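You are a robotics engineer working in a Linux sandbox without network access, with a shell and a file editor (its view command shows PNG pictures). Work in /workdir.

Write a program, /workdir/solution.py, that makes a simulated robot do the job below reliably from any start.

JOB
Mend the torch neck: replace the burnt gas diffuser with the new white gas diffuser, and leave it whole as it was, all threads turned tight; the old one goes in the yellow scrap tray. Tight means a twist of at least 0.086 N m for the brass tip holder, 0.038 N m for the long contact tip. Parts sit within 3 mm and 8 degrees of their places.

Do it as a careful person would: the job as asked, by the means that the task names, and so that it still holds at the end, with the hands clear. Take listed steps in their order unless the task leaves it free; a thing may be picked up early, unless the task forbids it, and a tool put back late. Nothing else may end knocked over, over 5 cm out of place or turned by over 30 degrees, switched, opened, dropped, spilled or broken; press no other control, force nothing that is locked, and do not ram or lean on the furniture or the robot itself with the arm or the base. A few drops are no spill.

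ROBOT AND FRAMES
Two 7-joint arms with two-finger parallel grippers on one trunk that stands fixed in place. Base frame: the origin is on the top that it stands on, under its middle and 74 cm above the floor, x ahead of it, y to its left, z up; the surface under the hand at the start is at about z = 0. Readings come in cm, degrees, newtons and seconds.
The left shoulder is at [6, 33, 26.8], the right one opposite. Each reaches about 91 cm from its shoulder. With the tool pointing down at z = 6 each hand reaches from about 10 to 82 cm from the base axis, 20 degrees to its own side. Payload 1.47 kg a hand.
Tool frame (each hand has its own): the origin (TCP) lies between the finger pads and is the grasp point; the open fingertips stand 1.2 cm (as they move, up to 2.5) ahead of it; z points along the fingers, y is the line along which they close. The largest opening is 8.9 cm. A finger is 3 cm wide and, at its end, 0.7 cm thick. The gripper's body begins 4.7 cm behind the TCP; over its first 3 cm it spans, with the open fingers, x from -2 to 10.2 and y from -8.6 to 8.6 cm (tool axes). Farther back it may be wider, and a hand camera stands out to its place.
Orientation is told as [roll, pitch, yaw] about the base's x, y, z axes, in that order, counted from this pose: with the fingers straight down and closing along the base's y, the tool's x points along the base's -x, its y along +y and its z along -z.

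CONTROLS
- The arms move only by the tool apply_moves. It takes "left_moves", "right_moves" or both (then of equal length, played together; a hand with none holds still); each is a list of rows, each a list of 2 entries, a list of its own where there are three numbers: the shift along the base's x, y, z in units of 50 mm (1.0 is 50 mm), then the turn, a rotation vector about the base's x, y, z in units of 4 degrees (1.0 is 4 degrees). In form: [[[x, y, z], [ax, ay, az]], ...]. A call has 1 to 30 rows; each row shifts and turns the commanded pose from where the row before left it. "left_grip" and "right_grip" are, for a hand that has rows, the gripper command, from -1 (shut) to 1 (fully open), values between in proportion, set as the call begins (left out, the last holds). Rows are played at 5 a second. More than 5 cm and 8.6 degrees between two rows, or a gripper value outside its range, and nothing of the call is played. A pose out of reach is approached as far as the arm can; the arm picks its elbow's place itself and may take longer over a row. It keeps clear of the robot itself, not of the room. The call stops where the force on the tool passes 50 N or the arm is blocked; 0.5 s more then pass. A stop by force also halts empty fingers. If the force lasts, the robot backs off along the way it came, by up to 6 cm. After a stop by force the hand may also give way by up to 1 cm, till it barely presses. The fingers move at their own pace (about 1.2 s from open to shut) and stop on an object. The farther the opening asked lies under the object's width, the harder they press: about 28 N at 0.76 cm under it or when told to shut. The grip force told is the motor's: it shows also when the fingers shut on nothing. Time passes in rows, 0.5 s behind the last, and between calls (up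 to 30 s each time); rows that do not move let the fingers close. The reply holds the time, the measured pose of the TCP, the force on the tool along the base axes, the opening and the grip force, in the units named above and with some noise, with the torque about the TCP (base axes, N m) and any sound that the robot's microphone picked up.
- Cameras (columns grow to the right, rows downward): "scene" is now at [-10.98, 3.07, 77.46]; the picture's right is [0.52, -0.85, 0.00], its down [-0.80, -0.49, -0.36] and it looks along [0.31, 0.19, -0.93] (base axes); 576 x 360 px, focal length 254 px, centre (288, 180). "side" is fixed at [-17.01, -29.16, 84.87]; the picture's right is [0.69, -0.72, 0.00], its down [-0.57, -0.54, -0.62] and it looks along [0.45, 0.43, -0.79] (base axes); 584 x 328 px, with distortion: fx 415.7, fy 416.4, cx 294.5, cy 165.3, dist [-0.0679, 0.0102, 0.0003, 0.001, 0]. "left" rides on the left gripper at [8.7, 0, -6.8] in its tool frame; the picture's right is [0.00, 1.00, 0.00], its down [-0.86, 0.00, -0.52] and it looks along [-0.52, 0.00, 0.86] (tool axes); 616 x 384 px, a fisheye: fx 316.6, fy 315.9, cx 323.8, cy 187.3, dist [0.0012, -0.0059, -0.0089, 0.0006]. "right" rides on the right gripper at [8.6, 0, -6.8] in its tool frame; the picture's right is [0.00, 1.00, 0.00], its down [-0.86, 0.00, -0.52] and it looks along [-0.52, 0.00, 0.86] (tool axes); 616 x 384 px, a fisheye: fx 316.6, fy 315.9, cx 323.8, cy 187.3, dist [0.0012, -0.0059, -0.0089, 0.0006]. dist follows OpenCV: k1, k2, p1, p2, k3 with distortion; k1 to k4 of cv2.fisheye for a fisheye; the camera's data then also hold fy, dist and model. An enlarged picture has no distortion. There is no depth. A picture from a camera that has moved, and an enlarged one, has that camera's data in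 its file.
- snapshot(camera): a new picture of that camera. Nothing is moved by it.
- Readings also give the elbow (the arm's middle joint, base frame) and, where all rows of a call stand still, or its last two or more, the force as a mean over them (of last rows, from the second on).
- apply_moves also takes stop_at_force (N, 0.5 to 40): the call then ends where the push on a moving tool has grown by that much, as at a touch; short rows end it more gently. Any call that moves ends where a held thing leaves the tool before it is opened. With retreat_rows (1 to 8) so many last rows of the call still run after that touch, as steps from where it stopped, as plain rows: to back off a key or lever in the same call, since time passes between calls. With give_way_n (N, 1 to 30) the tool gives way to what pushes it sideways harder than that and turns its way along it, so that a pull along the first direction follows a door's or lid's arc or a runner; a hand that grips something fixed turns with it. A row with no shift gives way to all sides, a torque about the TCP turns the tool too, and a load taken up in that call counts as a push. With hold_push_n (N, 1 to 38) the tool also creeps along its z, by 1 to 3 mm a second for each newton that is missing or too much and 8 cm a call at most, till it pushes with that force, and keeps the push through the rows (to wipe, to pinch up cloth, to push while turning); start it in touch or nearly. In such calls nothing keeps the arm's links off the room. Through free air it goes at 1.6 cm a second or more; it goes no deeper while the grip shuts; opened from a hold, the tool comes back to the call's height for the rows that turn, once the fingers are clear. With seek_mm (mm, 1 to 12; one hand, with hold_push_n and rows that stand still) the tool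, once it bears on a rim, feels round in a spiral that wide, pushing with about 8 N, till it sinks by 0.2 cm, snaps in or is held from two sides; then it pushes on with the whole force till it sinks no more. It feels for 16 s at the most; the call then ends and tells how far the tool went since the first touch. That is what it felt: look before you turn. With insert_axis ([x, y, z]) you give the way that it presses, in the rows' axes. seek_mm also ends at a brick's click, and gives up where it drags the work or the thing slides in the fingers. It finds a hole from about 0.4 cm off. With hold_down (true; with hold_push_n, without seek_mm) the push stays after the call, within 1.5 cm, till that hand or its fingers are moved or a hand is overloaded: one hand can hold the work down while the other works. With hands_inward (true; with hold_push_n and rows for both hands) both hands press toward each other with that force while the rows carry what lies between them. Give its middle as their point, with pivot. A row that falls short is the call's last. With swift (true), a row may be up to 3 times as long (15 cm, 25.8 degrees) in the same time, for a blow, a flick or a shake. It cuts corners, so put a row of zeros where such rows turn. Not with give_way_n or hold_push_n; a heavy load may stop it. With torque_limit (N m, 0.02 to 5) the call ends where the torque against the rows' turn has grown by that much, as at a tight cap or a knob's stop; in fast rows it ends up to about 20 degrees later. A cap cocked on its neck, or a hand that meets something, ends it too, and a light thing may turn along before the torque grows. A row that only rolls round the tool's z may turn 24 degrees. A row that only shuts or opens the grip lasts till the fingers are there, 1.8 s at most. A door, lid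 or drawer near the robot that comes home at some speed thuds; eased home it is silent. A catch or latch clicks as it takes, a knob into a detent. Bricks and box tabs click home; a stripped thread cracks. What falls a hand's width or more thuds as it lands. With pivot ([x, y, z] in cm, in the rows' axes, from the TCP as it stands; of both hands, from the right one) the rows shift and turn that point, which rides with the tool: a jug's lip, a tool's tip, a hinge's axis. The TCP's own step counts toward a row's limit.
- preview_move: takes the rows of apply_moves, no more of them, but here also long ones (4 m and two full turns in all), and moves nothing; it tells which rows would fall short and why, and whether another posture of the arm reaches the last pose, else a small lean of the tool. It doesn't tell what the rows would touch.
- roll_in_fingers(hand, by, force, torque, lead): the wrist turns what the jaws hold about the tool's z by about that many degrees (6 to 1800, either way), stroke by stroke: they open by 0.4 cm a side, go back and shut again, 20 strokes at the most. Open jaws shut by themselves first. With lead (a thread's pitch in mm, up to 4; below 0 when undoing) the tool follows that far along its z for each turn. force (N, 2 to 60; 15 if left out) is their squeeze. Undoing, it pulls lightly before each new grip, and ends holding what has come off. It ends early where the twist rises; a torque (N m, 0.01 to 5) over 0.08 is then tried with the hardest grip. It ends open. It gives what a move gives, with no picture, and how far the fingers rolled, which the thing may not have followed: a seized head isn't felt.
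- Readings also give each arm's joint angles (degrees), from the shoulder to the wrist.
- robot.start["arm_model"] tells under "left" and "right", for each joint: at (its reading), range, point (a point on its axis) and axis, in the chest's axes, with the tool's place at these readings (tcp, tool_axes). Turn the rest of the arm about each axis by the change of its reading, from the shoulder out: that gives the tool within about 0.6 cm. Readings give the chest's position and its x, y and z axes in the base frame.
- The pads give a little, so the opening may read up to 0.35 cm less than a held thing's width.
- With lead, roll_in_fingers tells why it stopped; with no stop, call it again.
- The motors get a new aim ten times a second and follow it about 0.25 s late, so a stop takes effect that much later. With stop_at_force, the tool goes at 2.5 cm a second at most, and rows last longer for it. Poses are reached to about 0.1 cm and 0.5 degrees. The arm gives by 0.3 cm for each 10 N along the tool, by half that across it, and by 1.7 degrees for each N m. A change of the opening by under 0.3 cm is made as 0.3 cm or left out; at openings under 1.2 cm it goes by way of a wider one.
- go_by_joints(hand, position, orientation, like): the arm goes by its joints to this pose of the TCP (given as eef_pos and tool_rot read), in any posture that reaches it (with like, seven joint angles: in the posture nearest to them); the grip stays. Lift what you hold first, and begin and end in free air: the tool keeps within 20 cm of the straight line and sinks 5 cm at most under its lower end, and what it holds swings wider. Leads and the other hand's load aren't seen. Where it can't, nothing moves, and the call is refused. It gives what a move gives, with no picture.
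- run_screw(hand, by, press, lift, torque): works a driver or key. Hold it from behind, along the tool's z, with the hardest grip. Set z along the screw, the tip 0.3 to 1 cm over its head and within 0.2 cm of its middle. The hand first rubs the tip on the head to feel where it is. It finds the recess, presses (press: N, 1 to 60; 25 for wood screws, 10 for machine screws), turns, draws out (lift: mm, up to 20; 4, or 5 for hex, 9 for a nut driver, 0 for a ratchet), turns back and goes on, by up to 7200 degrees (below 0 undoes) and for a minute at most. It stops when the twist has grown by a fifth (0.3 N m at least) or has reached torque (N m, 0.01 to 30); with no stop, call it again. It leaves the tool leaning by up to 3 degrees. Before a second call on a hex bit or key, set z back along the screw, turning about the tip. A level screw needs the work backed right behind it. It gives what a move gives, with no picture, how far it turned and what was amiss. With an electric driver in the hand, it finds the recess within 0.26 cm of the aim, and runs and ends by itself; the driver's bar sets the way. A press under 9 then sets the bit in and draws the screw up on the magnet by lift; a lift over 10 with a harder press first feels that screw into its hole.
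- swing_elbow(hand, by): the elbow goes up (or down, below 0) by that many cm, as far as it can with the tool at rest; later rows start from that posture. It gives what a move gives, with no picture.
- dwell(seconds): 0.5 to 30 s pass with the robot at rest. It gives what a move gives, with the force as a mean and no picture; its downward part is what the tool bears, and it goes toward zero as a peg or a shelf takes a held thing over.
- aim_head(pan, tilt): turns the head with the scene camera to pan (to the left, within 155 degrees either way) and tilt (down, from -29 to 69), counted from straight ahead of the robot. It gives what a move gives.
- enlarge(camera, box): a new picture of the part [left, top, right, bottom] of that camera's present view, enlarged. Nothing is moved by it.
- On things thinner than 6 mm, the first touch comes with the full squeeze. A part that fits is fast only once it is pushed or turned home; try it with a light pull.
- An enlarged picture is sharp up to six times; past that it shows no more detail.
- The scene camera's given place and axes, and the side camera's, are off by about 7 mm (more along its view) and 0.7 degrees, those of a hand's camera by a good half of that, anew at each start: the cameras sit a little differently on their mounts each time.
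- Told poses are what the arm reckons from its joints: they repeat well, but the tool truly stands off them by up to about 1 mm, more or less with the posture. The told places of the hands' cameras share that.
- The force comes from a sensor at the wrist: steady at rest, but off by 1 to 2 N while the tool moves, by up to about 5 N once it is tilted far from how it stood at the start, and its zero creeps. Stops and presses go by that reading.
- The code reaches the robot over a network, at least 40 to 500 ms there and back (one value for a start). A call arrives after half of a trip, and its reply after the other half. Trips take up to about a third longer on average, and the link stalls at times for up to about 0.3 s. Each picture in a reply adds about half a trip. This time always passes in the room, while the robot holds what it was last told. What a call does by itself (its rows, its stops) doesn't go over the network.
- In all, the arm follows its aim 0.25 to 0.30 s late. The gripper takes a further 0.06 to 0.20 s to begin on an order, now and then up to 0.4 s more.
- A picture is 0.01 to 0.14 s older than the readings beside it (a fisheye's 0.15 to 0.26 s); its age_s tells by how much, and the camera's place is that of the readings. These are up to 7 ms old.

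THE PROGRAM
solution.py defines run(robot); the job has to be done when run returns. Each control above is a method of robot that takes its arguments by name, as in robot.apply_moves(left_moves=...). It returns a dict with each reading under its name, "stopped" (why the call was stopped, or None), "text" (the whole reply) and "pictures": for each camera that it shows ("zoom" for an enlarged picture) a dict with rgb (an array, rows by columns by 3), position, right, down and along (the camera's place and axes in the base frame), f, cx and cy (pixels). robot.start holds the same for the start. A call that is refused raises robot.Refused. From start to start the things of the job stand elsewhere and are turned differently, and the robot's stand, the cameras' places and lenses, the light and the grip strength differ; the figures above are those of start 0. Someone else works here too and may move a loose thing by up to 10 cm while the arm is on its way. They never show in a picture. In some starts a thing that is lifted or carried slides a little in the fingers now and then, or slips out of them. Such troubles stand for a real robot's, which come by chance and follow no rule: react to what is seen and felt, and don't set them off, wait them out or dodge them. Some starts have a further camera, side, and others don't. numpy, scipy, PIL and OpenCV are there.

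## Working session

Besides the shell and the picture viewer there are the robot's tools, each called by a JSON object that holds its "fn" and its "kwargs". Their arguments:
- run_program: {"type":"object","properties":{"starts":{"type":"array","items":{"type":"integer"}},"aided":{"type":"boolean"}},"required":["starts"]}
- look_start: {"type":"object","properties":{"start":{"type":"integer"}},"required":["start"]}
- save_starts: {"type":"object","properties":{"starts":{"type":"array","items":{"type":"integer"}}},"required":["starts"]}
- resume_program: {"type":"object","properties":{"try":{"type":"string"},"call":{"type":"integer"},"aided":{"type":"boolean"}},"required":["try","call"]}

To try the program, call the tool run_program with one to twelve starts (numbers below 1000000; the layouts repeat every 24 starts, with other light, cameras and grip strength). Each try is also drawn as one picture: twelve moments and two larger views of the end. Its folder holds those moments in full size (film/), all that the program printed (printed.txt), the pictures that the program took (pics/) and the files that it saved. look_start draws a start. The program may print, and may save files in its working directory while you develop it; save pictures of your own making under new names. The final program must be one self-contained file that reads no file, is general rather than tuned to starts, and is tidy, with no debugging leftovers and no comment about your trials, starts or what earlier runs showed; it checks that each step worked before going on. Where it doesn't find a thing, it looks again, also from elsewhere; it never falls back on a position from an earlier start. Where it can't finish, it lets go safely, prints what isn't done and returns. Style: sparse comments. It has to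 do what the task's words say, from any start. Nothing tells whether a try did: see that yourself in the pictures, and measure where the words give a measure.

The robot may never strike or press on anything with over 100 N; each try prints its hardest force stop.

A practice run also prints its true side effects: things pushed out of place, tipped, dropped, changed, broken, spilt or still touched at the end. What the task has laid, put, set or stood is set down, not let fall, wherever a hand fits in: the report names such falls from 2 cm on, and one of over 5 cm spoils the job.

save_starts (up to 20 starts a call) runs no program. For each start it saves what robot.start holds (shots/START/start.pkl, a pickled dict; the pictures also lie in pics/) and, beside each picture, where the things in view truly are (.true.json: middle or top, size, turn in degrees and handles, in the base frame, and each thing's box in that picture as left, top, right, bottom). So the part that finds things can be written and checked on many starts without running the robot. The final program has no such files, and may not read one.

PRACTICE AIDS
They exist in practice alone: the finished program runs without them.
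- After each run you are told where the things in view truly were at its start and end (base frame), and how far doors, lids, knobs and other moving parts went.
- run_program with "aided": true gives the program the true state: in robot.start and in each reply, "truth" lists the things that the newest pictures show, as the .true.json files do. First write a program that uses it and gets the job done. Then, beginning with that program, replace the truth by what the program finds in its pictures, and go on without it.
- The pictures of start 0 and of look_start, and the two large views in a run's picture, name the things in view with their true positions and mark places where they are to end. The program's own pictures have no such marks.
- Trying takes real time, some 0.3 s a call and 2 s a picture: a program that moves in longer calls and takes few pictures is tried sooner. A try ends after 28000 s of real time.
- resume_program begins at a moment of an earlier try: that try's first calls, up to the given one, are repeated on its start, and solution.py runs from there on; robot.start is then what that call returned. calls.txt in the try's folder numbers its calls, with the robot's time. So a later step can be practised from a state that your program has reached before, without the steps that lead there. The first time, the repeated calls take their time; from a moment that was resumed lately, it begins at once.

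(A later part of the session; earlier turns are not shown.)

```bash
cd /workdir && ls && wc -l dev/*.py solution.py && cat dev/s4_job.py
```

```text
__pycache__
build.py
dev
dev_bak_027
dev_bak_037
dev_bak_040
final_v1.py
final_v2.py
lg.sh
mont.py
pics
runs
shots
solution.py
st.py
start0
summ.py
v
    14 dev/dbg.py
     6 dev/dump.py
    23 dev/e1.py
    80 dev/e10.py
    57 dev/e11.py
    48 dev/e12.py
    28 dev/e2.py
    16 dev/e3.py
    11 dev/e4.py
    18 dev/e5.py
    11 dev/e6.py
    14 dev/e7.py
    75 dev/e8.py
    18 dev/e9.py
     9 dev/ed.py
    87 dev/harness.py
    17 dev/ik.py
    35 dev/ld.py
    61 dev/lib.py
   355 dev/s1_vision.py
   160 dev/s2_room.py
   132 dev/s3_hand.py
   902 dev/s4_job.py
    12 dev/t1.py
     7 dev/t10.py
    29 dev/t11.py
    13 dev/t12.py
    20 dev/t13.py
    12 dev/t14.py
     5 dev/t15.py
    17 dev/t2.py
    12 dev/t3.py
    29 dev/t4.py
    16 dev/t5.py
    17 dev/t6.py
    10 dev/t7.py
    12 dev/t8.py
    15 dev/t9.py
    36 dev/v0.py
    40 dev/x1.py
    25 dev/x2.py
    33 dev/x3.py
    12 dev/x5.py
    30 dev/x6.py
    11 dev/x7.py
    10 dev/x8.py
  1500 solution.py
  4100 total


Grasp = namedtuple("Grasp", "pos angles opening width")

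STATIONS = [(34, -45), (28, -26), (22, -5), (23, 16)]
MORE_STATIONS = [(42, -55), (40, -30), (28, 5), (32, 28), (20, -50)]
TWISTS = (-90, -60, -120, -30, -150, 0, 30, 60, 90, 120, 150)
LEFT_AT_REST = dict(position=[34, 67, 39], orientation=[0, 0, -156], like=[45, -35, -68, 95, -32, 99, 0])
RIGHT_AT_EASE = dict(position=[28, -56, 33], orientation=[0, 0, -136], like=[-46, -15, 0, 110, 0, 85, -90])
STAND_UP_PITCH = 60
FAINT, CLEAR = 0.4, 0.5
HOLDER_TIGHT, TIP_TIGHT = 0.086, 0.038


def is_standing(pose):
    return pose.axis[2] > 0.96


def is_lying(pose):
    return abs(pose.axis[2]) < 0.6


class Job:
    def __init__(self, robot):
        self.robot = robot
        self.hand = Hand(robot, "right")
        self.room = Room()
        self.mount = np.zeros(6)
        self.cast = self.lens = None
        self.overview = []
        self.neck = None
        self.places = {}
        self.held = self.in_hand = None
        self.lost_at = None

    # Looking

    def look(self, points=None):
        """The hand camera's whole picture, or an enlarged one round the points."""
        if points is None:
            picture = self.robot.snapshot(camera="right")["pictures"]["right"]
            self.lens = picture, self.hand.pos, self.hand.rot
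            if self.cast is None:
                self.cast = commonest_tint(picture["rgb"])
            return View(picture, self.mount, self.cast)
        picture, pos, rot = self.lens
        pixels = View(picture, self.mount, self.cast).project((points - self.hand.pos) @ self.hand.rot @ rot.T + pos)
        size = np.array(picture["rgb"].shape[1::-1])
        half = int(np.clip(np.ptp(pixels, axis=0).max() / 2, 52, size[1] / 2))
        u, v = np.clip((pixels.min(0) + pixels.max(0)) / 2, half, size - half).astype(int).tolist()
        reply = self.robot.enlarge(camera="right", box=[u - half, v - half, u + half, v + half])
        return View(reply["pictures"]["zoom"], self.mount, self.cast)

    def unhidden(self, view):
        return lambda points: ~self.hand.hides(points, view.origin)

    def visit(self, station):
        pos = np.array([*station, 32.0])
        angles = np.array([0, 25, self.hand.yaw_at(pos, -120)])
        if self.room.surroundings is not None:
            return self.travel(pos, angles)
        self.move([(self.hand.pos + UP * max(0, 32 - self.hand.pos[2]), self.hand.angles), (pos, angles)])
        return True

    def survey(self):
        for station in STATIONS + MORE_STATIONS:
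            self.visit(station)
            self.overview.append((station, self.look()))
            if len(self.overview) >= len(STATIONS) and self.room.survey([view for _, view in self.overview]):
                return
        raise Failure("cannot find the " + " or the ".join(s.name for s in self.room.slabs if s.centre is None))

    def relocate(self, slab):
        """Look from above whether the tray or the board is still where it was."""
        for station, _ in sorted(self.overview, key=lambda item: apart(item[0], slab.centre))[:3]:
            if self.visit(station) and slab.locate([self.look()]):
                return

    def calibrate(self):
        """Learn the neck's place and the camera's true mount from views of the nozzle's mouth."""
        top = NOZZLE.seat + NOZZLE.length
        mouth = Pose(self.room.plate.centre + (top - MOUTH.length) * UP, UP)
        self.places[NOZZLE] = Pose(self.room.plate.centre + NOZZLE.seat * UP, UP)
        sightings = []
        for offset, twist in (((0, 0, 14), -130), ((3, 5, 6), -130), ((3, -5, 6), -130), ((0, 0, 4.5), -140),
                              ((0, 0, 4.5), -50), ((0, 0, 4.5), 40), ((0, 0, 12), 40), ((0, 0, 4.5), -100)):
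            pos = mouth.foot + offset
            if not self.travel(pos, np.array([0, 0, self.hand.yaw_at(mouth.foot, twist)])):
                continue
            view = self.look(MOUTH.bounds(mouth, 1.5))
            toward = unit(view.origin - mouth.foot)
            guesses = [Pose(mouth.foot + nearer * toward, UP) for nearer in np.arange(-3, 3, 0.4)]
            seen, share = self.fit(view, MOUTH, guesses, 2.5, (1, 1, 1, 0, 0, 0))
            note("cal", seen.foot, share)  # dbg
            if share > 0.7:
                sightings.append((view, view.axes @ (seen.foot - view.origin)))

        def misfit(x):
            errors = []
            for view, sight in sightings:
                view.remount(x[:6])
                error = sight - view.axes @ (np.r_[x[6:], mouth.foot[2]] - view.origin)
                errors.append(error - 0.7 * unit(sight) * (error @ unit(sight)))
            return np.r_[np.ravel(errors) / 0.02, x[:3] / (0.3, 0.3, 0.7), x[3:6] / 0.008]

        if len(sightings) < 4:
            raise Failure("cannot see the nozzle on the neck")
        fit = least_squares(misfit, np.r_[np.zeros(6), mouth.foot[:2]], loss="soft_l1")
        note("mount", fit.x, np.abs(fit.fun).max())  # dbg
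        self.mount, self.neck = fit.x[:6], np.r_[fit.x[6:], 0]
        for _, view in self.overview:
            view.remount(self.mount)
        self.room.survey([view for _, view in self.overview])
        self.room.plate.centre = self.neck.copy()
        self.places = {part: Pose(self.neck + part.seat * UP, UP) for part in (NOZZLE, HOLDER, WASHER, OLD)}
        self.places[NEW] = Pose(self.room.board.centre + self.room.board.height * UP, UP)

    def fit(self, view, shape, guesses, reach, slack, frame=np.eye(3), by_colour=False):
        """The best pose that lies within reach of one of the guesses, and its share of found edges."""
        keep = self.unhidden(view)
        starts = slide(view, shape, guesses, reach, keep, by_colour)[:8] if reach else guesses
        fits = [refine([view], shape, pose, slack, frame, keep) for pose in starts]
        if by_colour:
            fits = [(pose, share * min(1, len(shape.outline(pose, view.origin)[0]) / 80))
                    for pose, share in fits if view.likeness(shape, pose) > 0.6]
        return max(fits, key=lambda fit: fit[1], default=(guesses[0], 0.0))

    def recognise(self, view, part, point, hints=()):
        """The part's likeliest pose near that point, in any attitude, and its share of found edges."""
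        pixel, level = view.project(point), self.room.level(point)
        reach, step = 1.5 + part.length / 3, min(12, 48 / part.length)
        ways = (1,) if part.reversible else (1, -1)

        def best(guesses, reach):
            return self.fit(view, part, guesses, reach, (0.4, 0.4, 0.7, 8, 8, 8), by_colour=True)

        def resting(axis, higher=0.0):
            height = higher + abs(axis[2]) * part.length / 2 + np.hypot(*axis[:2]) * part.radius
            return part.at(view.on_level(pixel, level + height), axis)

        def closer(pose):
            middle, turn, rise = part.middle(pose), bearing(pose.axis), np.degrees(np.arcsin(pose.axis[2]))
            rises = rise - np.clip(rise, -10, 10) + np.linspace(-24, 24, 9)
            return best([pose] + [
                part.at(middle + nearer * unit(view.origin - middle), way * heading(turn + swing * step, rise))
                for nearer, swing, rise, way in product((-1, 0, 1, 2), np.linspace(-0.7, 0.7, 4), rises, ways)], 1.0)

        fits = [best([resting(way * UP, higher) for way in ways for higher in (-1, 0, 1, 2)], reach)]
        fits += [closer(pose) for pose in hints if not is_standing(pose)]
        for rises in ((0, 17, -17), (35, -35, 52, -52, 68, -68)):
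            rough, _ = best([resting(way * heading(turn, rise))
                             for turn, rise, way in product(np.arange(0, 180, step), rises, ways)], reach)
            fits.append(closer(rough))
            pose, share = max(fits, key=lambda fit: fit[1])
            if share > 0.65:
                break
        note("  recognise", part.name, point, pose, share, view.likeness(part, pose))  # dbg
        return pose, share if apart(part.middle(pose), self.neck) > 2 else 0.0

    def inspect(self, part, guess):
        """Take a close look at a part off the neck; gives its pose or None."""
        self.places[part] = guess
        middle = part.middle(guess)
        if not self.hover(part, part.top(guess) + 5.5):
            return None
        views = [self.look(part.bounds(guess, 1.5))]
        if is_standing(guess) and abs(guess.foot[2] - self.room.level(middle)) < 0.1:
            pose, share = self.fit(views[0], part, [guess], 1.2, (0.3, 0.3, 0.02, 0, 0, 0), by_colour=True)
            note("  inspect", part.name, pose.foot, share, views[0].likeness(part, pose))  # dbg
            if share > 0.55:
                return pose
        first, share = self.recognise(views[0], part, middle, [guess])
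        if share < FAINT:
            return None
        self.places[part] = first
        twists = [twist for twist in TWISTS if abs(twist - self.hand.twist) > 50]
        if not self.hover(part, part.top(first) + 5.5, twists):
            return first if share > CLEAR else None
        views.append(self.look(part.bounds(first, 1.5)))
        second, second_share = self.recognise(views[1], part, part.middle(first), [first])
        if second_share < FAINT and share > 0.7:
            return first
        pose, share = reconcile(views, part, first, second if second_share > FAINT else first)
        note("  two views", part.name, pose, share)  # dbg
        if part.reversible and pose.axis[2] < 0:
            pose = part.at(part.middle(pose), -pose.axis)
        if pose.axis[2] > 0.997:
            pose = part.at(part.middle(pose), UP)
        return pose if share > CLEAR else None

    def over_neck(self, height):
        if not self.travel(self.neck + height * UP, self.neck_angles()):
            raise Failure("cannot reach the neck")

    def neck_angles(self):
        return np.array([0, 0, self.hand.yaw_at(self.neck, -110)])

    @staticmethod
    def neck_top(part):
        """The height of what the part has to pass over on the neck."""
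        return HOLDER.seat + HOLDER.length if part is NOZZLE else STUD_TOP

    def on_neck(self, pose):
        return apart(pose.foot, self.neck) < 1 and pose.foot[2] > 6

    def spot_on_neck(self, part):
        """The part's pose on the neck, seated or riding higher, or None."""
        self.over_neck(max([STUD_TOP] + [pose.foot[2] + p.length for p, pose in self.places.items()
                                         if self.on_neck(pose)] + [part.seat + part.length]) + 4.6)
        view = self.look(part.bounds(Pose(self.neck + (part.seat + 1) * UP, UP), 1))
        play = 0.03 + 0.012 * part.length
        guesses = [Pose(self.neck + z * UP, UP) for z in np.arange(part.seat, self.neck_top(part), 0.3)]
        fits = [refine([view], part, guess, (play, play, 0.2, 4, 4, 0), keep=self.unhidden(view), rough=0.25)
                for guess in guesses]
        if max(share for _, share in fits) < 0.6:
            guesses = [Pose(guess.foot, heading(turn, 85.5)) for guess in guesses for turn in range(0, 360, 45)]
            fits.append(self.fit(view, part, guesses, 0.3, (0.1, 0.1, 0.3, 4, 4, 0), by_colour=True))
        fits = [(pose, share) for pose, share in fits
                if share > 0.45 and apart(pose.foot, self.neck) < 0.6 and view.likeness(part, pose) > 0.3]
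        pose, share = max(fits, key=lambda fit: fit[1], default=(None, 0))
        note("  on neck", part.name, pose and pose.foot - self.neck - part.seat * UP, pose and pose.axis, share, pose and view.likeness(part, pose))  # dbg
        return pose

    def sight_neck(self):
        """Bring the neck's place up to date for the arm's present posture."""
        shape = HOLDER if HOLDER in self.places and self.on_neck(self.places[HOLDER]) else NECK
        guess = Pose(self.neck + (HOLDER.seat * UP if shape is HOLDER else 0), UP)
        view = self.look(self.neck + np.outer((5.5, 14.5 if shape is HOLDER else 12), UP))
        pose, share = self.fit(view, shape, [guess], 0, (0.1, 0.1, 0.03, 0, 0, 0))
        note("  neck", pose.foot - guess.foot, share)  # dbg
        if share > 0.35 and apart(pose.foot, self.neck) < 0.25:
            self.neck = pose.foot * (1, 1, 0)

    def sight_held(self):
        """Measure how the part sits in the fingers now, as it may have slid."""
        part, pose, rot = self.held, self.held_pose(), self.hand.rot
        axes = Rot.from_rotvec(np.outer((-12, -6, 0, 6, 12), rot[:, 1]), degrees=True).apply(pose.axis)

        def slid(view, most):
            guesses = [part.at(part.middle(pose) - drop * UP, axis)
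                       for drop, axis in product(np.arange(0, most, 0.3), axes)]
            there, share = self.fit(view, part, guesses, 0.5, (0.3, 0.05, 0.3, 0.3, 6, 0), rot)
            return there, share - 0.06

        close = self.look(part.bounds(pose, 0.4) - 0.4 * UP)
        fits = [self.fit(close, part, [pose], 0, (0.1, 0.05, 0.06, 0.3, 1, 0), rot), slid(close, 0.8 + part.length / 4)]
        if max(share for _, share in fits) < 0.65:
            wide = self.look(np.vstack([part.bounds(pose), part.bounds(pose) - self.sag() * UP]))
            fits.append(slid(wide, self.sag() + 0.8))
        note("  held", part.name, *[x for p, s in fits for x in ((p.foot - pose.foot) @ rot, p.axis @ rot, s, "|")])  # dbg
        best, share = max(fits, key=lambda fit: fit[1])
        if share > 0.35:
            self.take_in(part, best)
        else:
            self.move([(self.hand.pos, self.hand.angles)])
        check_held(self)  # dbg

    def find(self, part):
        """Where the part is: where it was last seen, else wherever the room looks changed."""
        if self.hand.flipped:
            self.unwind()
        last = self.places.get(part)
        near = self.lost_at if last is None else last.foot
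        pose = None
        if last is not None and not self.on_neck(last):
            pose = self.inspect(part, last)
        elif apart(near, self.neck) < 3:
            pose = self.spot_on_neck(part)
< truncated lines 336-654 >
...99
            yield spot

    def park(self):
        """Set the held part down on the free mat: upright if it can be, else ready to be stood up."""
        relief = cv2.dilate(self.room.relief(self.places), disc(1.5))
        for choosy, pitch in product((True, False), self.attitudes()):
            axis = rotation([0, pitch, 0]) @ self.in_hand.axis
            lying = choosy and abs(axis[2]) < 0.6 and pitch < 40
            twists = sorted(TWISTS, key=lambda twist: abs(twist + (60 if lying or pitch > 40 else 90)))
            for spot, twist in product(self.free_spots(26 + 6 * choosy + 6 * lying), twists[:7] if choosy else twists):
                yaw = self.hand.yaw_at(spot, twist)
                if lying:
                    if not self.can_stand_up(spot, yaw, relief):
                        continue
                    yaw = self.hand.yaw_at(spot, -180) - (self.hand.yaw_at(spot, -180) - yaw + bearing(axis)) % 360
                if self.set_down(spot, np.array([0, pitch, yaw]), relief):
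                    return
        raise Failure(f"no room to set the {self.held.name} down")

    def can_stand_up(self, spot, yaw, relief):
        """Whether the hand could come in low at a part that lies there and points that way."""
        angles, pos = np.array([0, STAND_UP_PITCH, yaw]), spot + 1.2 * heading(yaw) + 2.6 * UP
        return (self.lowest(relief, hull(3, 3), pos, angles) < pos[2] + 0.6
                and any(self.hand.reaches(way + [(pos, angles)]) for way in self.routes(pos + 3 * UP, angles)[:1]))

    def set_down(self, point, angles, relief):
        part, opening = self.held, min(self.hand.opening + 1.4, FULL_OPENING)
        pos = self.tool_for(point, angles)
        rise = max(0, self.lowest(relief, hull(opening, self.hand.opening), pos, angles) + 0.1 - pos[2])
        above = pos + max(rise + 2, self.sag() + 0.7) * UP
        if rise > 1.4 or not self.travel(above, angles, then=[(pos + rise * UP, angles)]):
            return False
        self.sight_held()
        pos = self.tool_for(point, angles)
        for _ in range(2):
            self.move([(pos * (0, 0, 1) + self.hand.pos * (1, 1, 0) - 0.4 * UP, angles)], step=0.25, stop_at_force=3)
            if self.hand.pos[2] < pos[2] + rise + 0.4:
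                break
        else:
            self.shift(3 * UP)
            self.relocate(self.room.tray)
            return False
        note("  set down", part.name, self.hand.pos - pos, self.hand.read("contact_force"))  # dbg
        self.ease()
        pose = self.held_pose()
        if abs(pose.axis[2]) > 0.96:
            middle = part.middle(pose) * (1, 1, 0) + (point[2] + part.length / 2) * UP
            pose = part.at(middle, UP if part.reversible or pose.axis[2] > 0 else -UP)
        self.let_go(pose)
        return True

    def ease(self):
        """Take the push off what the held part rests on."""
        self.shift(0.03 * max(0.0, self.hand.read("contact_force")[2] - 2) * UP)

    def let_go(self, pose):
        part, self.held = self.held, None
        self.places[part] = pose
        self.hand.grip(self.hand.opening + 1.4)
        self.shift((max(part.top(pose), STUD_TOP * self.on_neck(pose)) + 5.5 - self.hand.pos[2]) * UP, step=1.5)

    # Work at the neck

    def straddle(self, part, height, width):
        """Lower the open fingers round the neck until their tips are at that height."""
        self.hand.grip(width + 1.4)
        pos, angles = self.neck + (height + fingertip(width)) * UP, self.neck_angles()
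        self.hand.settle(self.neck + self.hand.pos[2] * UP, angles)
        if not self.descend(pos, angles):
            raise Setback(f"cannot get the fingers round the {part.name}")

    def take_off(self, part):
        pose = self.places[part]
        if part is HOLDER:
            self.unscrew()
        else:
            self.straddle(part, pose.foot[2] + part.pinch, 2 * part.radius)
            self.close_on(part, pose, 2 * part.radius)
        if self.shift((self.neck_top(part) + 1.8 - self.held_pose().foot[2]) * UP, step=0.6, stop_at_force=35):
            note("!!! stuck", self.hand.reading["stopped"])  # dbg
            self.let_go(self.held_pose())
            raise Setback(f"the {part.name} does not come off")

    def roll(self, **arguments):
        stopped = self.hand.call("roll_in_fingers", hand="right", **arguments)
        note("  roll", stopped, self.hand.pos - self.neck, self.hand.angles, self.hand.opening, self.hand.reading["text"].split("\n")[-1])  # dbg
        return stopped

    def unscrew(self):
        for squeeze in (30, 30, 40, 60, 60, 60):
            pose = self.places[HOLDER]
            self.straddle(HOLDER, pose.foot[2] + HOLDER.pinch, 2 * HOLDER.radius)
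            rest = self.hand.pos[2] - pose.foot[2]
            if "still held" in self.roll(by=-1800, force=squeeze, lead=-1.25):
                self.hand.grip(0)
                self.take_in(HOLDER, Pose(self.hand.pos + rest * self.hand.rot[:, 2], -self.hand.rot[:, 2]))
                self.check_hold()
                return
            self.stand_off()
            if not self.on_neck(self.find(HOLDER)):
                raise Setback("the tip holder fell off the neck")
        raise Failure("the tip holder does not come loose")

    def stand_off(self):
        """Open the fingers and leave the neck upward."""
        self.hand.grip(max(3.0, self.hand.opening))
        self.shift(max(0.0, 19.5 - self.hand.pos[2]) * UP, step=1.5)

    def put_on(self, part):
        """Bring the held part over the neck and down to its seat."""
        top = self.neck_top(part)

        def aim(height):
            angles = self.neck_angles() - (0, self.lean_in_hand(), 0)
            return self.neck + height * UP - rotation(angles) @ self.in_hand.foot, angles

        if not self.travel(*aim(top + max(2, self.sag() + 0.7))):
            raise Failure("cannot reach the neck")
        for _ in range(3):
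            self.sight_held()
            if abs(self.lean_in_hand()) > 15:
                self.park()
                raise Setback(f"the {part.name} has turned in the fingers")
            if not self.hand.is_at(*aim(top + 2), 0.5):
                self.move([aim(top + 2)], step=1.0)
            self.sight_neck()
            self.move([aim(top + 0.4)], step=1.0)
            self.hand.settle(*aim(top + 0.4))
            if self.lower(part):
                return
            self.shift((top + 2 - self.held_pose().foot[2]) * UP, step=0.6)
        self.park()
        raise Setback(f"the {part.name} does not go on")

    def lower(self, part):
        """Go down, feeling round in a spiral where a rim is in the way; true if the part bears on its seat."""
        goal, push = part.seat + 0.4 * (part is HOLDER), 28 if part is NOZZLE else 5
        spiral = iter([self.hand.pos + 0.055 * k ** 0.5 * heading(137.5 * k) for k in range(1, 10)])
        for _ in range(9):
            before = self.held_pose().foot[2]
            light = part is NOZZLE and before > goal + 1.8
            touched = self.shift((goal + (1.5 if light else -0.2 - 0.03 * push) - before) * UP, step=0.3,
                                 stop_at_force=6 if light else push)
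            height, force = self.held_pose().foot[2], self.hand.read("contact_force")
            note("  lowered", part.name, round(height - goal, 2), force, self.hand.reading["stopped"], self.held_pose().foot - self.neck)  # dbg
            if height < goal + 0.12:
                return bool(touched) or force[2] > 0.4 * push
            if height > before - 0.25 and np.hypot(*force[:2]) < 2.5:
                self.shift((next(spiral) - self.hand.pos) * (1, 1, 0) + 0.1 * UP)
            elif np.hypot(*force[:2]) > 1:
                self.shift(force * (0.02, 0.02, 0))
        return False

    def fit_part(self, part):
        self.put_on(part)
        self.ease()
        self.let_go(self.held_pose())
        pose = self.find(part)
        if apart(part.middle(pose), self.neck) > 0.2 or abs(pose.foot[2] - part.seat) > 0.25:
            raise Setback(f"the {part.name} is not seated")

    def screw_on(self, part):
        self.put_on(part)
        self.ease()
        self.places[part] = self.held_pose()
        off = self.in_hand.foot - (fingertip(2 * part.radius) - part.pinch) * UP
        self.held = None
        tight = np.hypot(*off[:2]) < 0.06 and abs(off[2]) < 0.3 and abs(self.lean_in_hand()) < 1.5 and self.run_down()
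        for attempt in range(8):
            self.stand_off()
            pose = self.find(part)
            home = self.on_neck(pose) and pose.foot[2] < part.seat + 0.1
            if tight and home:
                return
            if tight or not self.on_neck(pose):
                break
            self.straddle(part, pose.foot[2] + part.pinch, 2 * part.radius)
            if home and attempt % 2 == 0:
                tight = "torque grew" in self.wring(72, torque_limit=2 * HOLDER_TIGHT)
            else:
                tight = self.run_down()
        self.stand_off()
        raise Setback("the tip holder is not screwed home")

    def run_down(self):
        """Screw the tip holder on; true if the strokes ended at a good deal more than the twist asked for."""
        told = re.search(r"([0-9.]+) N m", self.roll(by=1800, force=20, lead=1.25))
        return bool(told) and float(told[1]) > 1.4 * HOLDER_TIGHT

    def wring(self, by, **options):
        """Shut the fingers and turn them clockwise."""
        self.hand.grip(0)
        return self.hand.play([[[0, 0, 0], [0, 0, -1]]] * (by // 4), **options)

    def tighten_tip(self):
        """Twist the contact tip till the fingers slip on it, and feel how much that takes."""
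        for attempt in range(10):
            self.over_neck(19.5)
            self.straddle(HOLDER, HOLDER.seat + 1.9, 1.0)
            if attempt > 1:
                self.roll(by=360, force=30, lead=1.0)
            idle = self.hand.read("wrist_torque")[2]
            self.wring(36 + 12 * (attempt % 3))
            twist = self.hand.read("wrist_torque")[2] - idle
            note("  tip twist", twist, self.hand.opening)  # dbg
            self.stand_off()
            if twist > 1.15 * TIP_TIGHT:
                return
        raise Failure("the contact tip does not come tight")

    def scrap(self, part):
        tray, pitch = self.room.tray, min(self.attitudes(), key=abs)
        for lean, twist in product((0, 12, 25), TWISTS):
            outward = unit((tray.centre - self.hand.base) * (1, 1, 0))
            point = tray.centre + np.clip(22 - apart(tray.centre, self.hand.base), 0, 2.5) * outward + 0.4 * UP
            angles = np.array([0, pitch + lean, self.hand.yaw_at(point, twist)])
            if self.set_down(point, angles, cv2.dilate(self.room.relief(self.places), disc(0.5))):
                if not self.in_tray(part):
                    raise Setback(f"the {part.name} is not in the tray")
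                return
        raise Failure("cannot reach into the tray")

    def in_tray(self, part):
        self.relocate(self.room.tray)
        middle = part.middle(self.find(part))
        return self.room.tray.inset(middle) > 0.5 and middle[2] < 2.2

    def put_aside(self, part):
        self.park()
        self.find(part)

    # The steps

    def take(self, part, upright):
        for _ in range(5):
            pose = self.find(part)
            if self.on_neck(pose):
                return self.take_off(part)
            self.pick(part, turn_up=upright)
            if not upright or (abs(self.lean_in_hand()) < 8 and abs(self.in_hand.axis[1]) < 0.2):
                return
            self.park()
        raise Setback(f"the {part.name} does not stay upright")

    def handle(self, part, deliver, upright=False):
        for attempt in range(9):
            try:
                self.take(part, upright)
                deliver(part)
                return
            except Setback as setback:
                print(f"Trying again: {setback}.")
                roomy = 2 * part.radius + 1.4
                self.hand.grip(min(self.hand.opening + 1.0, roomy) if self.hand.opening > 0.4 else roomy)
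                self.shift(max(3.0, 19.5 - self.hand.pos[2]) * UP, step=1.5)
                if attempt % 2:
                    self.unwind()
        raise Failure(f"too many setbacks with the {part.name}")

    def discard(self):
        try:
            self.handle(OLD, self.scrap)
        except Failure:
            if self.held or not self.in_tray(OLD):
                raise

    def prepare(self):
        """The left arm leans out of the way; the right one does the work."""
        left, rest = Hand(self.robot, "left"), np.array(LEFT_AT_REST["position"], float)
        left.follow([(left.pos + UP * max(0, rest[2] - left.pos[2]), left.angles),
                     (rest, np.array([0, 0, left.yaw_at(rest, left.twist)]))])
        with suppress(self.robot.Refused):
            left.call("go_by_joints", hand="left", **LEFT_AT_REST)
        note("left", left.read("joint angles"), left.reading["time_s"])  # dbg
        self.hand.reading = left.reading
        self.survey()
        self.calibrate()

    def steps(self):
        return [("find the neck, the tray and the spares board", self.prepare),
                ("pull off the nozzle", lambda: self.handle(NOZZLE, self.put_aside)),
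                ("unscrew the tip holder", lambda: self.handle(HOLDER, self.put_aside)),
                ("lift off the washer", lambda: self.handle(WASHER, self.put_aside)),
                ("put the burnt diffuser in the tray", self.discard),
                ("fit the new diffuser", lambda: self.handle(NEW, self.fit_part, upright=True)),
                ("fit the washer", lambda: self.handle(WASHER, self.fit_part, upright=True)),
                ("screw the tip holder tight", lambda: self.handle(HOLDER, self.screw_on, upright=True)),
                ("turn the contact tip tight", self.tighten_tip),
                ("push on the nozzle", lambda: self.handle(NOZZLE, self.fit_part, upright=True)),
                ("see that the burnt diffuser is still in the tray", lambda: self.in_tray(OLD) or self.discard())]

    def withdraw(self):
        """Put down what is still held and lift the hand clear."""
        with suppress(Failure, Setback, self.robot.Refused):
            if self.held:
                self.park()
        self.hand.shift(max(0.0, 30 - self.hand.pos[2]) * UP)


def run(robot):
    robot = spy(robot)  # dbg
    job = Job(robot)
    steps = job.steps()
    for number, (name, step) in enumerate(steps):
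        note("==", name, job.hand.reading["time_s"])  # dbg
        try:
            step()
        except Exception as trouble:
            note(traceback.format_exc())  # dbg
            print(f"Stopped: {trouble}. Not done: {'; '.join(name for name, _ in steps[number:])}.")
            break
    else:
        print("Done: the new diffuser is in the neck and the burnt one in the tray.")
    job.withdraw()
    final_report(job)  # dbg
```

```bash
cd /workdir && sed -n 255,600p dev/s4_job.py
```

```text
            self.move([(self.hand.pos, self.hand.angles)])
        check_held(self)  # dbg

    def find(self, part):
        """Where the part is: where it was last seen, else wherever the room looks changed."""
        if self.hand.flipped:
            self.unwind()
        last = self.places.get(part)
        near = self.lost_at if last is None else last.foot
        pose = None
        if last is not None and not self.on_neck(last):
            pose = self.inspect(part, last)
        elif apart(near, self.neck) < 3:
            pose = self.spot_on_neck(part)
        for stations in (self.overview, self.overview[::-1]):
            if pose is None:
                pose = self.search(part, near, stations)
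        if pose is None:
            pose = self.spot_on_neck(part)
        if pose is None:
            raise Failure(f"cannot find the {part.name}")
        self.places[part] = pose
        check_found(part, pose)  # dbg
        return pose

    def search(self, part, near, stations):
        note("search", part.name, near)  # dbg
        self.places.pop(part, None)
        self.lost_at = near
        self.move([(self.hand.pos + UP * max(0, 20 - self.hand.pos[2]), self.hand.angles)])
        self.hand.grip(FULL_OPENING)
        for station, before in sorted(stations, key=lambda item: apart(item[0], near)):
            if not self.visit(station):
                continue
            view = self.look()
            for slab in (self.room.tray, self.room.board):
                slab.locate([view])
            spots = changes(before, view, part) + [(self.room.board.centre + 2 * UP, 0.3)] * (part is NEW)
            spots = [(weight / (20 + apart(point, near) + 4 * height), point) for point, weight in spots
                     if (height := height_at(self.room.surroundings, point)) < WALL]
            spots.sort(key=lambda spot: -spot[0])
            note(" candidates", [(round(float(20 * w), 2), p[:2].round(1).tolist()) for w, p in spots[:8]])  # dbg
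            guesses = []
            for _, point in spots[:6]:
                close = self.look(part.bounds(part.at(point, UP), 2 + part.length / 2))
                guesses.append(self.recognise(close, part, point))
                if guesses[-1][1] > 0.7:
                    break
            for guess, share in sorted(guesses, key=lambda item: -item[1]):
                pose = share > FAINT and self.inspect(part, guess)
                if pose:
                    return pose
                self.places.pop(part, None)
        return None

    # Moving

    def held_pose(self):
        rot = self.hand.rot
        return Pose(self.hand.pos + rot @ self.in_hand.foot, rot @ self.in_hand.axis)

    def take_in(self, part, pose):
        rot = self.hand.rot
        self.places.pop(part, None)
        self.held, self.in_hand = part, Pose((pose.foot - self.hand.pos) @ rot, pose.axis @ rot)

    def check_hold(self, stopped=""):
        if self.held and ("left the tool" in stopped or self.hand.opening < 0.4):
            part, self.lost_at, self.held = self.held, self.held_pose().foot, None
            raise Setback(f"the {part.name} slipped out of the fingers")
        return stopped

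    def move(self, way, **options):
        return self.check_hold(self.hand.follow(way, **options))

    def shift(self, by, **options):
        return self.check_hold(self.hand.shift(by, **options))

    def descend(self, pos, angles):
        """Go down to that pose with care; false if something is touched on the way."""
        return not self.move([(pos, angles)], step=0.5, stop_at_force=4.5) and self.hand.settle(pos, angles)

    def body(self):
        """Points of the hand and of what it holds, in the tool frame."""
        points = hull(self.hand.opening, self.hand.opening)
        if not self.held:
            return points
        load = self.held.bounds(self.in_hand)
        return np.vstack([points, load, load + max(0, self.sag() - self.held.radius) * UP])

    def sag(self):
        """How far the held part could slide on toward the fingertips and still be held."""
        back = self.in_hand.foot[2] + min(0, self.held.length * self.in_hand.axis[2])
        return max(0, fingertip(self.hand.opening) - back - 0.3)

    @staticmethod
    def lowest(relief, points, pos, angles):
        """The least height of the TCP at which the points clear the relief."""
        offsets = points @ rotation(angles).T
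        return (height_at(relief, pos + offsets) - offsets[:, 2]).max()

    def routes(self, pos, angles):
        """Ways to that pose over everything in the room. Loads are carried low and round what is high."""
        hand = self.hand
        count = int(max(apart(pos, hand.pos) / 2.5, np.linalg.norm(angles - hand.angles) / 8)) + 2
        turns, carrying = np.linspace(hand.angles, angles, count), self.held and apart(pos, hand.pos) > 8
        relief, body, ways = cv2.dilate(self.room.relief(self.places), disc(1.25)), self.body(), []
        for bow in (0, 4, -4, 8, -8, 12, -12) if carrying else (0,):
            points = np.linspace(hand.pos, pos, count)
            points += bow * np.outer(np.sin(np.linspace(0, np.pi, count)), heading(bearing(pos - hand.pos) + 90))
            out = apart(points, hand.base)
            points[:, :2] += ((points - hand.base) * np.maximum(0, min(out[0], out[-1], 26) / out - 1)[:, None])[:, :2]
            floor = np.array([self.lowest(relief, body, p, a) for p, a in zip(points, turns)]) + 1.5
            floor = np.max([floor, np.r_[floor[1:], 0], np.r_[0, floor[:-1]]], 0)
            floor = np.minimum(np.maximum.accumulate(floor), np.maximum.accumulate(floor[::-1])[::-1])
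            points[:, 2] = floor if carrying else np.maximum(points[:, 2], floor)
            points[0, 2] = max(points[0, 2], hand.pos[2])
            points[-1, 2] = max(points[-1, 2], pos[2])
            if floor.max() < 45:
                ways.append((floor.mean() + 0.1 * abs(bow), list(zip(points, turns)) + [(pos, angles)]))
        return [way for _, way in sorted(ways, key=lambda item: item[0])]

    def travel(self, pos, angles, then=()):
        """Go there if that pose, and those to follow, are in reach."""
        if self.hand.is_at(pos, angles, 0.3):
            return True
        way = next((way for way in self.routes(pos, angles)[:3] if self.hand.reaches(way + list(then))), None)
        if way is None:
            note("  no way to", pos, angles)  # dbg
            return False
        stopped = self.move(way)
        if not stopped and not self.hand.is_at(pos, angles, 0.4):
            stopped = self.move(way[-1:]) if self.hand.is_at(pos, angles, 1.5) else "short"
        if stopped:
            note("!!! travel stopped", stopped, pos, angles, self.hand.pos, self.hand.angles)  # dbg
            self.shift(3 * UP)
        elif self.hand.read("elbow")[2] < 48 and not angles[:2].any():
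            self.check_hold(self.hand.raise_elbow())
        return not stopped

    def unwind(self):
        """Bring the arm back into its easy posture, away from everything."""
        pos = np.array(RIGHT_AT_EASE["position"], float)
        if any(self.travel(pos - lower * UP, np.array([0, 0, self.hand.yaw_at(pos, twist)]))
               for twist, lower in product((-90, self.hand.twist), (0, 8))):
            with suppress(self.robot.Refused):
                self.hand.call("go_by_joints", hand="right", **RIGHT_AT_EASE)
            note("UNWIND", self.hand.read("joint angles"))  # dbg

    def hover(self, part, height, twists=TWISTS):
        """Bring the camera over a part, at least that high and with nothing in between."""
        point, (picture, at, rot) = part.middle(self.places[part]), self.lens
        relief, body = cv2.dilate(self.room.relief(self.places), disc(1.0)), self.body()
        screens, options = self.room.relief(self.places, without=part), []
        for pitch, twist in product((0, 25, -20), twists):
            angles = np.array([0, pitch, self.hand.yaw_at(point, twist)])
            pos = point - rotation(angles)[:, 2] * (height - point[2])
            rise = max(0, self.lowest(relief, body, pos, angles) + 1 - pos[2])
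            eye = pos + rise * UP + rotation(angles) @ ((picture["position"] - at) @ rot)
            hidden = hidden_share(screens, part.outline(self.places[part], eye, 0.4)[0], eye)
            cramp = max(0, 25 - apart(pos - 25 * rotation(angles)[:, 2], self.hand.base))
            effort = abs(pitch) / 5 + abs(twist + 90) / 100 + abs(twist - self.hand.twist) / 80
            options.append((rise + 20 * hidden + 2 * cramp + effort, pos + rise * UP, angles))
        options.sort(key=lambda option: option[0])
        return any(self.travel(pos, angles) for cost, pos, angles in options if cost < 40)

    # Taking and leaving parts off the neck

    def holds(self, part, pose, turn_up):
        """Ways to set the fingers on the part. Each has its cost, the tool's angles, the point that the
        fingertips go down to, how much higher they may stay, and the width between them.
        """
        middle = part.middle(pose)
        nominal = self.hand.yaw_at(middle, -90)
        if is_lying(pose):
            yaws = nominal + 90 - (nominal + 90 - bearing(pose.axis) - np.arange(0, 360, 90)) % 360
        else:
            yaws = [yaw for yaw in nominal + np.arange(60, -255, -15) if abs(pose.axis @ heading(yaw + 90)) < 0.2]
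        pitches, offsets = (0, 20, -15, 40, -30, STAND_UP_PITCH), (0, 0.6, -0.6, 1.1, -1.1, 2.3, -2.3, 3.3)
        for yaw, pitch, offset in product(yaws, pitches, offsets):
            along, cost = pose.axis @ heading(yaw), abs(yaw - nominal) / 120 + abs(pitch) / 5 + 2 * abs(offset)
            if not is_lying(pose):
                up = pose.axis * np.sign(pose.axis[2])
                anchor = middle + (part.pinch - part.length / 2) * up + offset * heading(yaw)
                spare, width, fits = 0.18 + part.length / 8, 2 * part.radius, abs(offset) < 1.2 and pitch < 45
                cost -= 14 * (turn_up and pose.axis[2] < 0 and pitch == -30)
            elif abs(along) < 0.4:
                anchor, spare, width = middle - UP + offset * heading(yaw), 0.7, part.length
                fits = abs(offset) < 1.2 and pitch < 45 and abs(pose.axis[2]) * part.length < 1
                cost += 6
            else:
                place = part.at(middle, -pose.axis) if part.reversible and along < 0 else pose
                height = offset + (part.turn if pitch == STAND_UP_PITCH else part.hold)
                anchor, spare = place.foot + height * place.axis - UP, 0.7
                if pitch == STAND_UP_PITCH:
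                    width, fits = part.width(height), turn_up and place.axis @ heading(yaw) > 0 and offset == 0
                    cost -= 20
                else:
                    width, fits = part.width(height + np.array([-1.4, 0, 1.4])).max(), -0.9 < height < part.length + 0.9
            if fits:
                yield cost, np.array([0, pitch, yaw]), anchor, spare, width

    def grasps(self, part, pose, turn_up):
        """Those ways to take the part that leave the hand clear of everything else, best first."""
        reliefs = ([cv2.dilate(self.room.relief(self.places, part), disc(margin)) for margin in (0.75, 0.25)]
                   + [self.room.relief(self.places, part, brush) for brush in (0.5, 1.25)])
        options = []
        for cost, angles, anchor, spare, width in self.holds(part, pose, turn_up):
            sine = np.sin(np.radians(angles[1]))
            tip = anchor - 1.45 * sine * heading(angles[2]) + 1.5 * abs(sine) * UP
            pos = tip - rotation(angles)[:, 2] * fingertip(width)
            for grade, play in product(range(len(reliefs)), (1.4, 0.7)):
                opening = min(width + play, FULL_OPENING)
                points = np.vstack([hull(opening, width), hull(width, width)])
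                fingers = points[:, 2] > -2
                rise = max(0, self.lowest(reliefs[grade], points[fingers], pos, angles) + 0.1 - pos[2],
                           self.lowest(reliefs[min(grade, 1)], points[~fingers], pos, angles) + 0.1 - pos[2])
                if rise <= spare:
                    grasp = Grasp(pos + rise * UP, angles, opening, width)
                    options.append((cost + 4 * rise + 3 * grade + (play < 1), grasp))
                if rise < 0.2:
                    break
        return [grasp for _, grasp in sorted(options, key=lambda option: option[0])]

    def pick(self, part, turn_up):
        """Take the part from where it was just seen."""
        pose, tried, blocked = self.places[part], set(), 0
        for grasp in self.grasps(part, pose, turn_up):
            if tuple(grasp.angles) in tried or blocked > 2:
                continue
            tried.add(tuple(grasp.angles))
            tips = (hull(grasp.width, grasp.width) @ rotation(grasp.angles).T + grasp.pos)[:, 2].min()
            above = grasp.pos + max(3.0, part.top(pose) + 1.5 - tips) * UP
            if abs(self.hand.opening - grasp.opening) > 0.3:
                self.hand.grip(grasp.opening)
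            if not self.travel(above, grasp.angles, then=[(grasp.pos, grasp.angles)]):
                continue
            note("  grasp", grasp.angles, grasp.opening, grasp.pos - part.middle(pose))  # dbg
            seen = self.confirm(part, pose, 0.5)
            pos = grasp.pos + (part.middle(seen) - part.middle(pose)) * (1, 1, 0)
            self.hand.settle(pos * (1, 1, 0) + above[2] * UP, grasp.angles)
            if not self.descend(pos, grasp.angles):
                note("  descent stopped", self.hand.pos - pos, self.hand.read("contact_force"))  # dbg
                self.shift((above[2] - self.hand.pos[2]) * UP)
                self.confirm(part, seen, 0.15)
                blocked += 1
                continue
            self.close_on(part, self.confirm(part, seen, 0.25), grasp.width)
            self.shift(2.5 * UP, step=0.6)
            return
        self.drag_clear(part)
        raise Setback(f"the fingers found no room round the {part.name}")

    def drag_clear(self, part):
        """Press the shut fingers on the part and draw it into the open."""
        pose, relief = self.places[part], self.room.relief(self.places, without=part)
        middle, options = part.middle(pose), []
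        room, ends = elbow_room(relief, self.room.level(middle)), np.outer((-0.35, 0, 0.35), part.length * pose.axis)
        nominal = self.hand.yaw_at(middle, -90)
        for turn in range(0, 360, 20):
            pull = np.outer(np.linspace(0, 3.5, 6), heading(turn))
            free = height_at(room, middle + pull[:, None] + ends).min(1)
            if free.min() < min(free[0], part.radius) - 0.3 or free[-1] < free[0] + 0.4:
                continue
            for yaw, x, y in product(nominal + np.arange(60, -240, -20), (0, 1, -1), (0, 0.5, -0.5)):
                angles = np.array([0, 0, yaw])
                pos = middle * (1, 1, 0) + rotation(angles) @ (x, y, -fingertip(0)) + part.top(pose) * UP
                if all(self.lowest(relief, hull(0.3, 0), pos + step, angles) < pos[2] - 0.1 for step in pull[::2]):
                    rolls_off = is_lying(pose) * abs(heading(yaw + 90) @ heading(turn))
                    cost = -min(free[-1], 4) + 0.5 * abs(x) + abs(y) + rolls_off + abs(yaw - nominal) / 200
                    options.append((cost, pos, angles, pull[-1]))
        self.hand.grip(0)
        for _, pos, angles, pull in sorted(options, key=lambda option: option[0])[:40]:
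            if self.travel(pos + 3 * UP, angles, then=[(pos, angles), (pos + pull, angles)]):
                note("  drag", part.name, pos - middle, angles, pull)  # dbg
                self.move([(pos - 0.4 * UP, angles)], step=0.25, stop_at_force=3)
                note("  drag", self.hand.pos - pos, self.hand.read("contact_force"))  # dbg
                self.shift(pull, step=0.25, hold_push_n=6)
                note("  drag", self.hand.pos - pos, self.hand.read("contact_force"))  # dbg
                self.places[part] = Pose(pose.foot + pull / (1 + is_lying(pose)), pose.axis)
                self.shift(3 * UP, step=0.6)
                return

    def confirm(self, part, pose, within):
        """The part's pose from a fresh look; a setback if it is no longer there."""
        view = self.look(part.bounds(pose, 0.6))
        outline = part.outline(pose, view.origin)[0]
        screens = cv2.dilate(self.room.relief(self.places, without=part), disc(0.25))
        if hidden_share(screens, outline, view.origin) + self.hand.hides(outline, view.origin).mean() > 0.6:
            note("  confirm hidden")  # dbg
            return pose
        slack = (0.15, 0.15, 0.02, 0, 0, 0 if is_standing(pose) else 3)
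        seen, share = self.fit(view, part, [pose], within if within > 0.3 else 0, slack)
        note("  confirm", part.name, seen.foot - pose.foot, share, view.likeness(part, seen))  # dbg
        if share < (0.2 if is_lying(pose) else 0.33) or apart(part.middle(seen), part.middle(pose)) > within:
            raise Setback(f"the {part.name} has been moved")
        return seen

    def close_on(self, part, pose, width):
        self.hand.grip(0)
        note("  closed", part.name, self.hand.opening, self.hand.read("contact_force"))  # dbg
        if not 0.4 < self.hand.opening < width + 0.5:
            raise Setback(f"the fingers missed the {part.name}")
        across, middle = self.hand.rot[:, 1], part.middle(pose)
        self.take_in(part, part.at(middle - across * ((middle - self.hand.pos) @ across), pose.axis))

    def lean_in_hand(self):
        """The held part's tilt from upright while the fingers point down."""
        return np.degrees(np.arctan2(-self.in_hand.axis[0], -self.in_hand.axis[2]))

    def tool_for(self, point, angles):
        """The TCP's place at which the held part's lowest point rests on that point's level."""
        part, rot = self.held, rotation(angles)
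        axis = rot @ self.in_hand.axis
        below = max(r * np.hypot(*axis[:2]) - (h - part.length / 2) * axis[2] for r, h in part.wall)
        return point + below * UP - rot @ part.middle(self.in_hand)

    def attitudes(self):
        """Pitches of the tool that would set the held part down, the most useful first."""
        if abs(self.in_hand.axis[1]) > 0.7:
            return [0.0]
        tilts = (0, 180, 90, -90) if self.held.reversible else (0, 90, -90, 180)
        pitches = [(tilt - self.lean_in_hand() + 180) % 360 - 180 for tilt in tilts]
        return [float(np.clip(p, -33, 63)) for p in pitches if -42 < p < 70] or [0.0]

    def free_spots(self, nearest):
        """Places on the mat from that far off the arm's base, those with the most room round them first."""
        out = apart(GRID, self.hand.base)
        merit = np.minimum(elbow_room(self.room.relief(self.places), 0), 12) - 0.04 * apart(GRID, self.neck)
        merit[(out < nearest) | (out > 52) | (GRID[..., 0] < 20)] = -99
        for _ in range(6):
            spot = GRID[np.unravel_index(merit.argmax(), merit.shape)]
            merit[apart(GRID, spot) < 6] = -99
            yield spot

    def park(self):
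        """Set the held part down on the free mat: upright if it can be, else ready to be stood up."""
        relief = cv2.dilate(self.room.relief(self.places), disc(1.5))
        for choosy, pitch in product((True, False), self.attitudes()):
            axis = rotation([0, pitch, 0]) @ self.in_hand.axis
            lying = choosy and abs(axis[2]) < 0.6 and pitch < 40
            twists = sorted(TWISTS, key=lambda twist: abs(twist + (60 if lying or pitch > 40 else 90)))
            for spot, twist in product(self.free_spots(26 + 6 * choosy + 6 * lying), twists[:7] if choosy else twists):
                yaw = self.hand.yaw_at(spot, twist)
                if lying:
                    if not self.can_stand_up(spot, yaw, relief):
```

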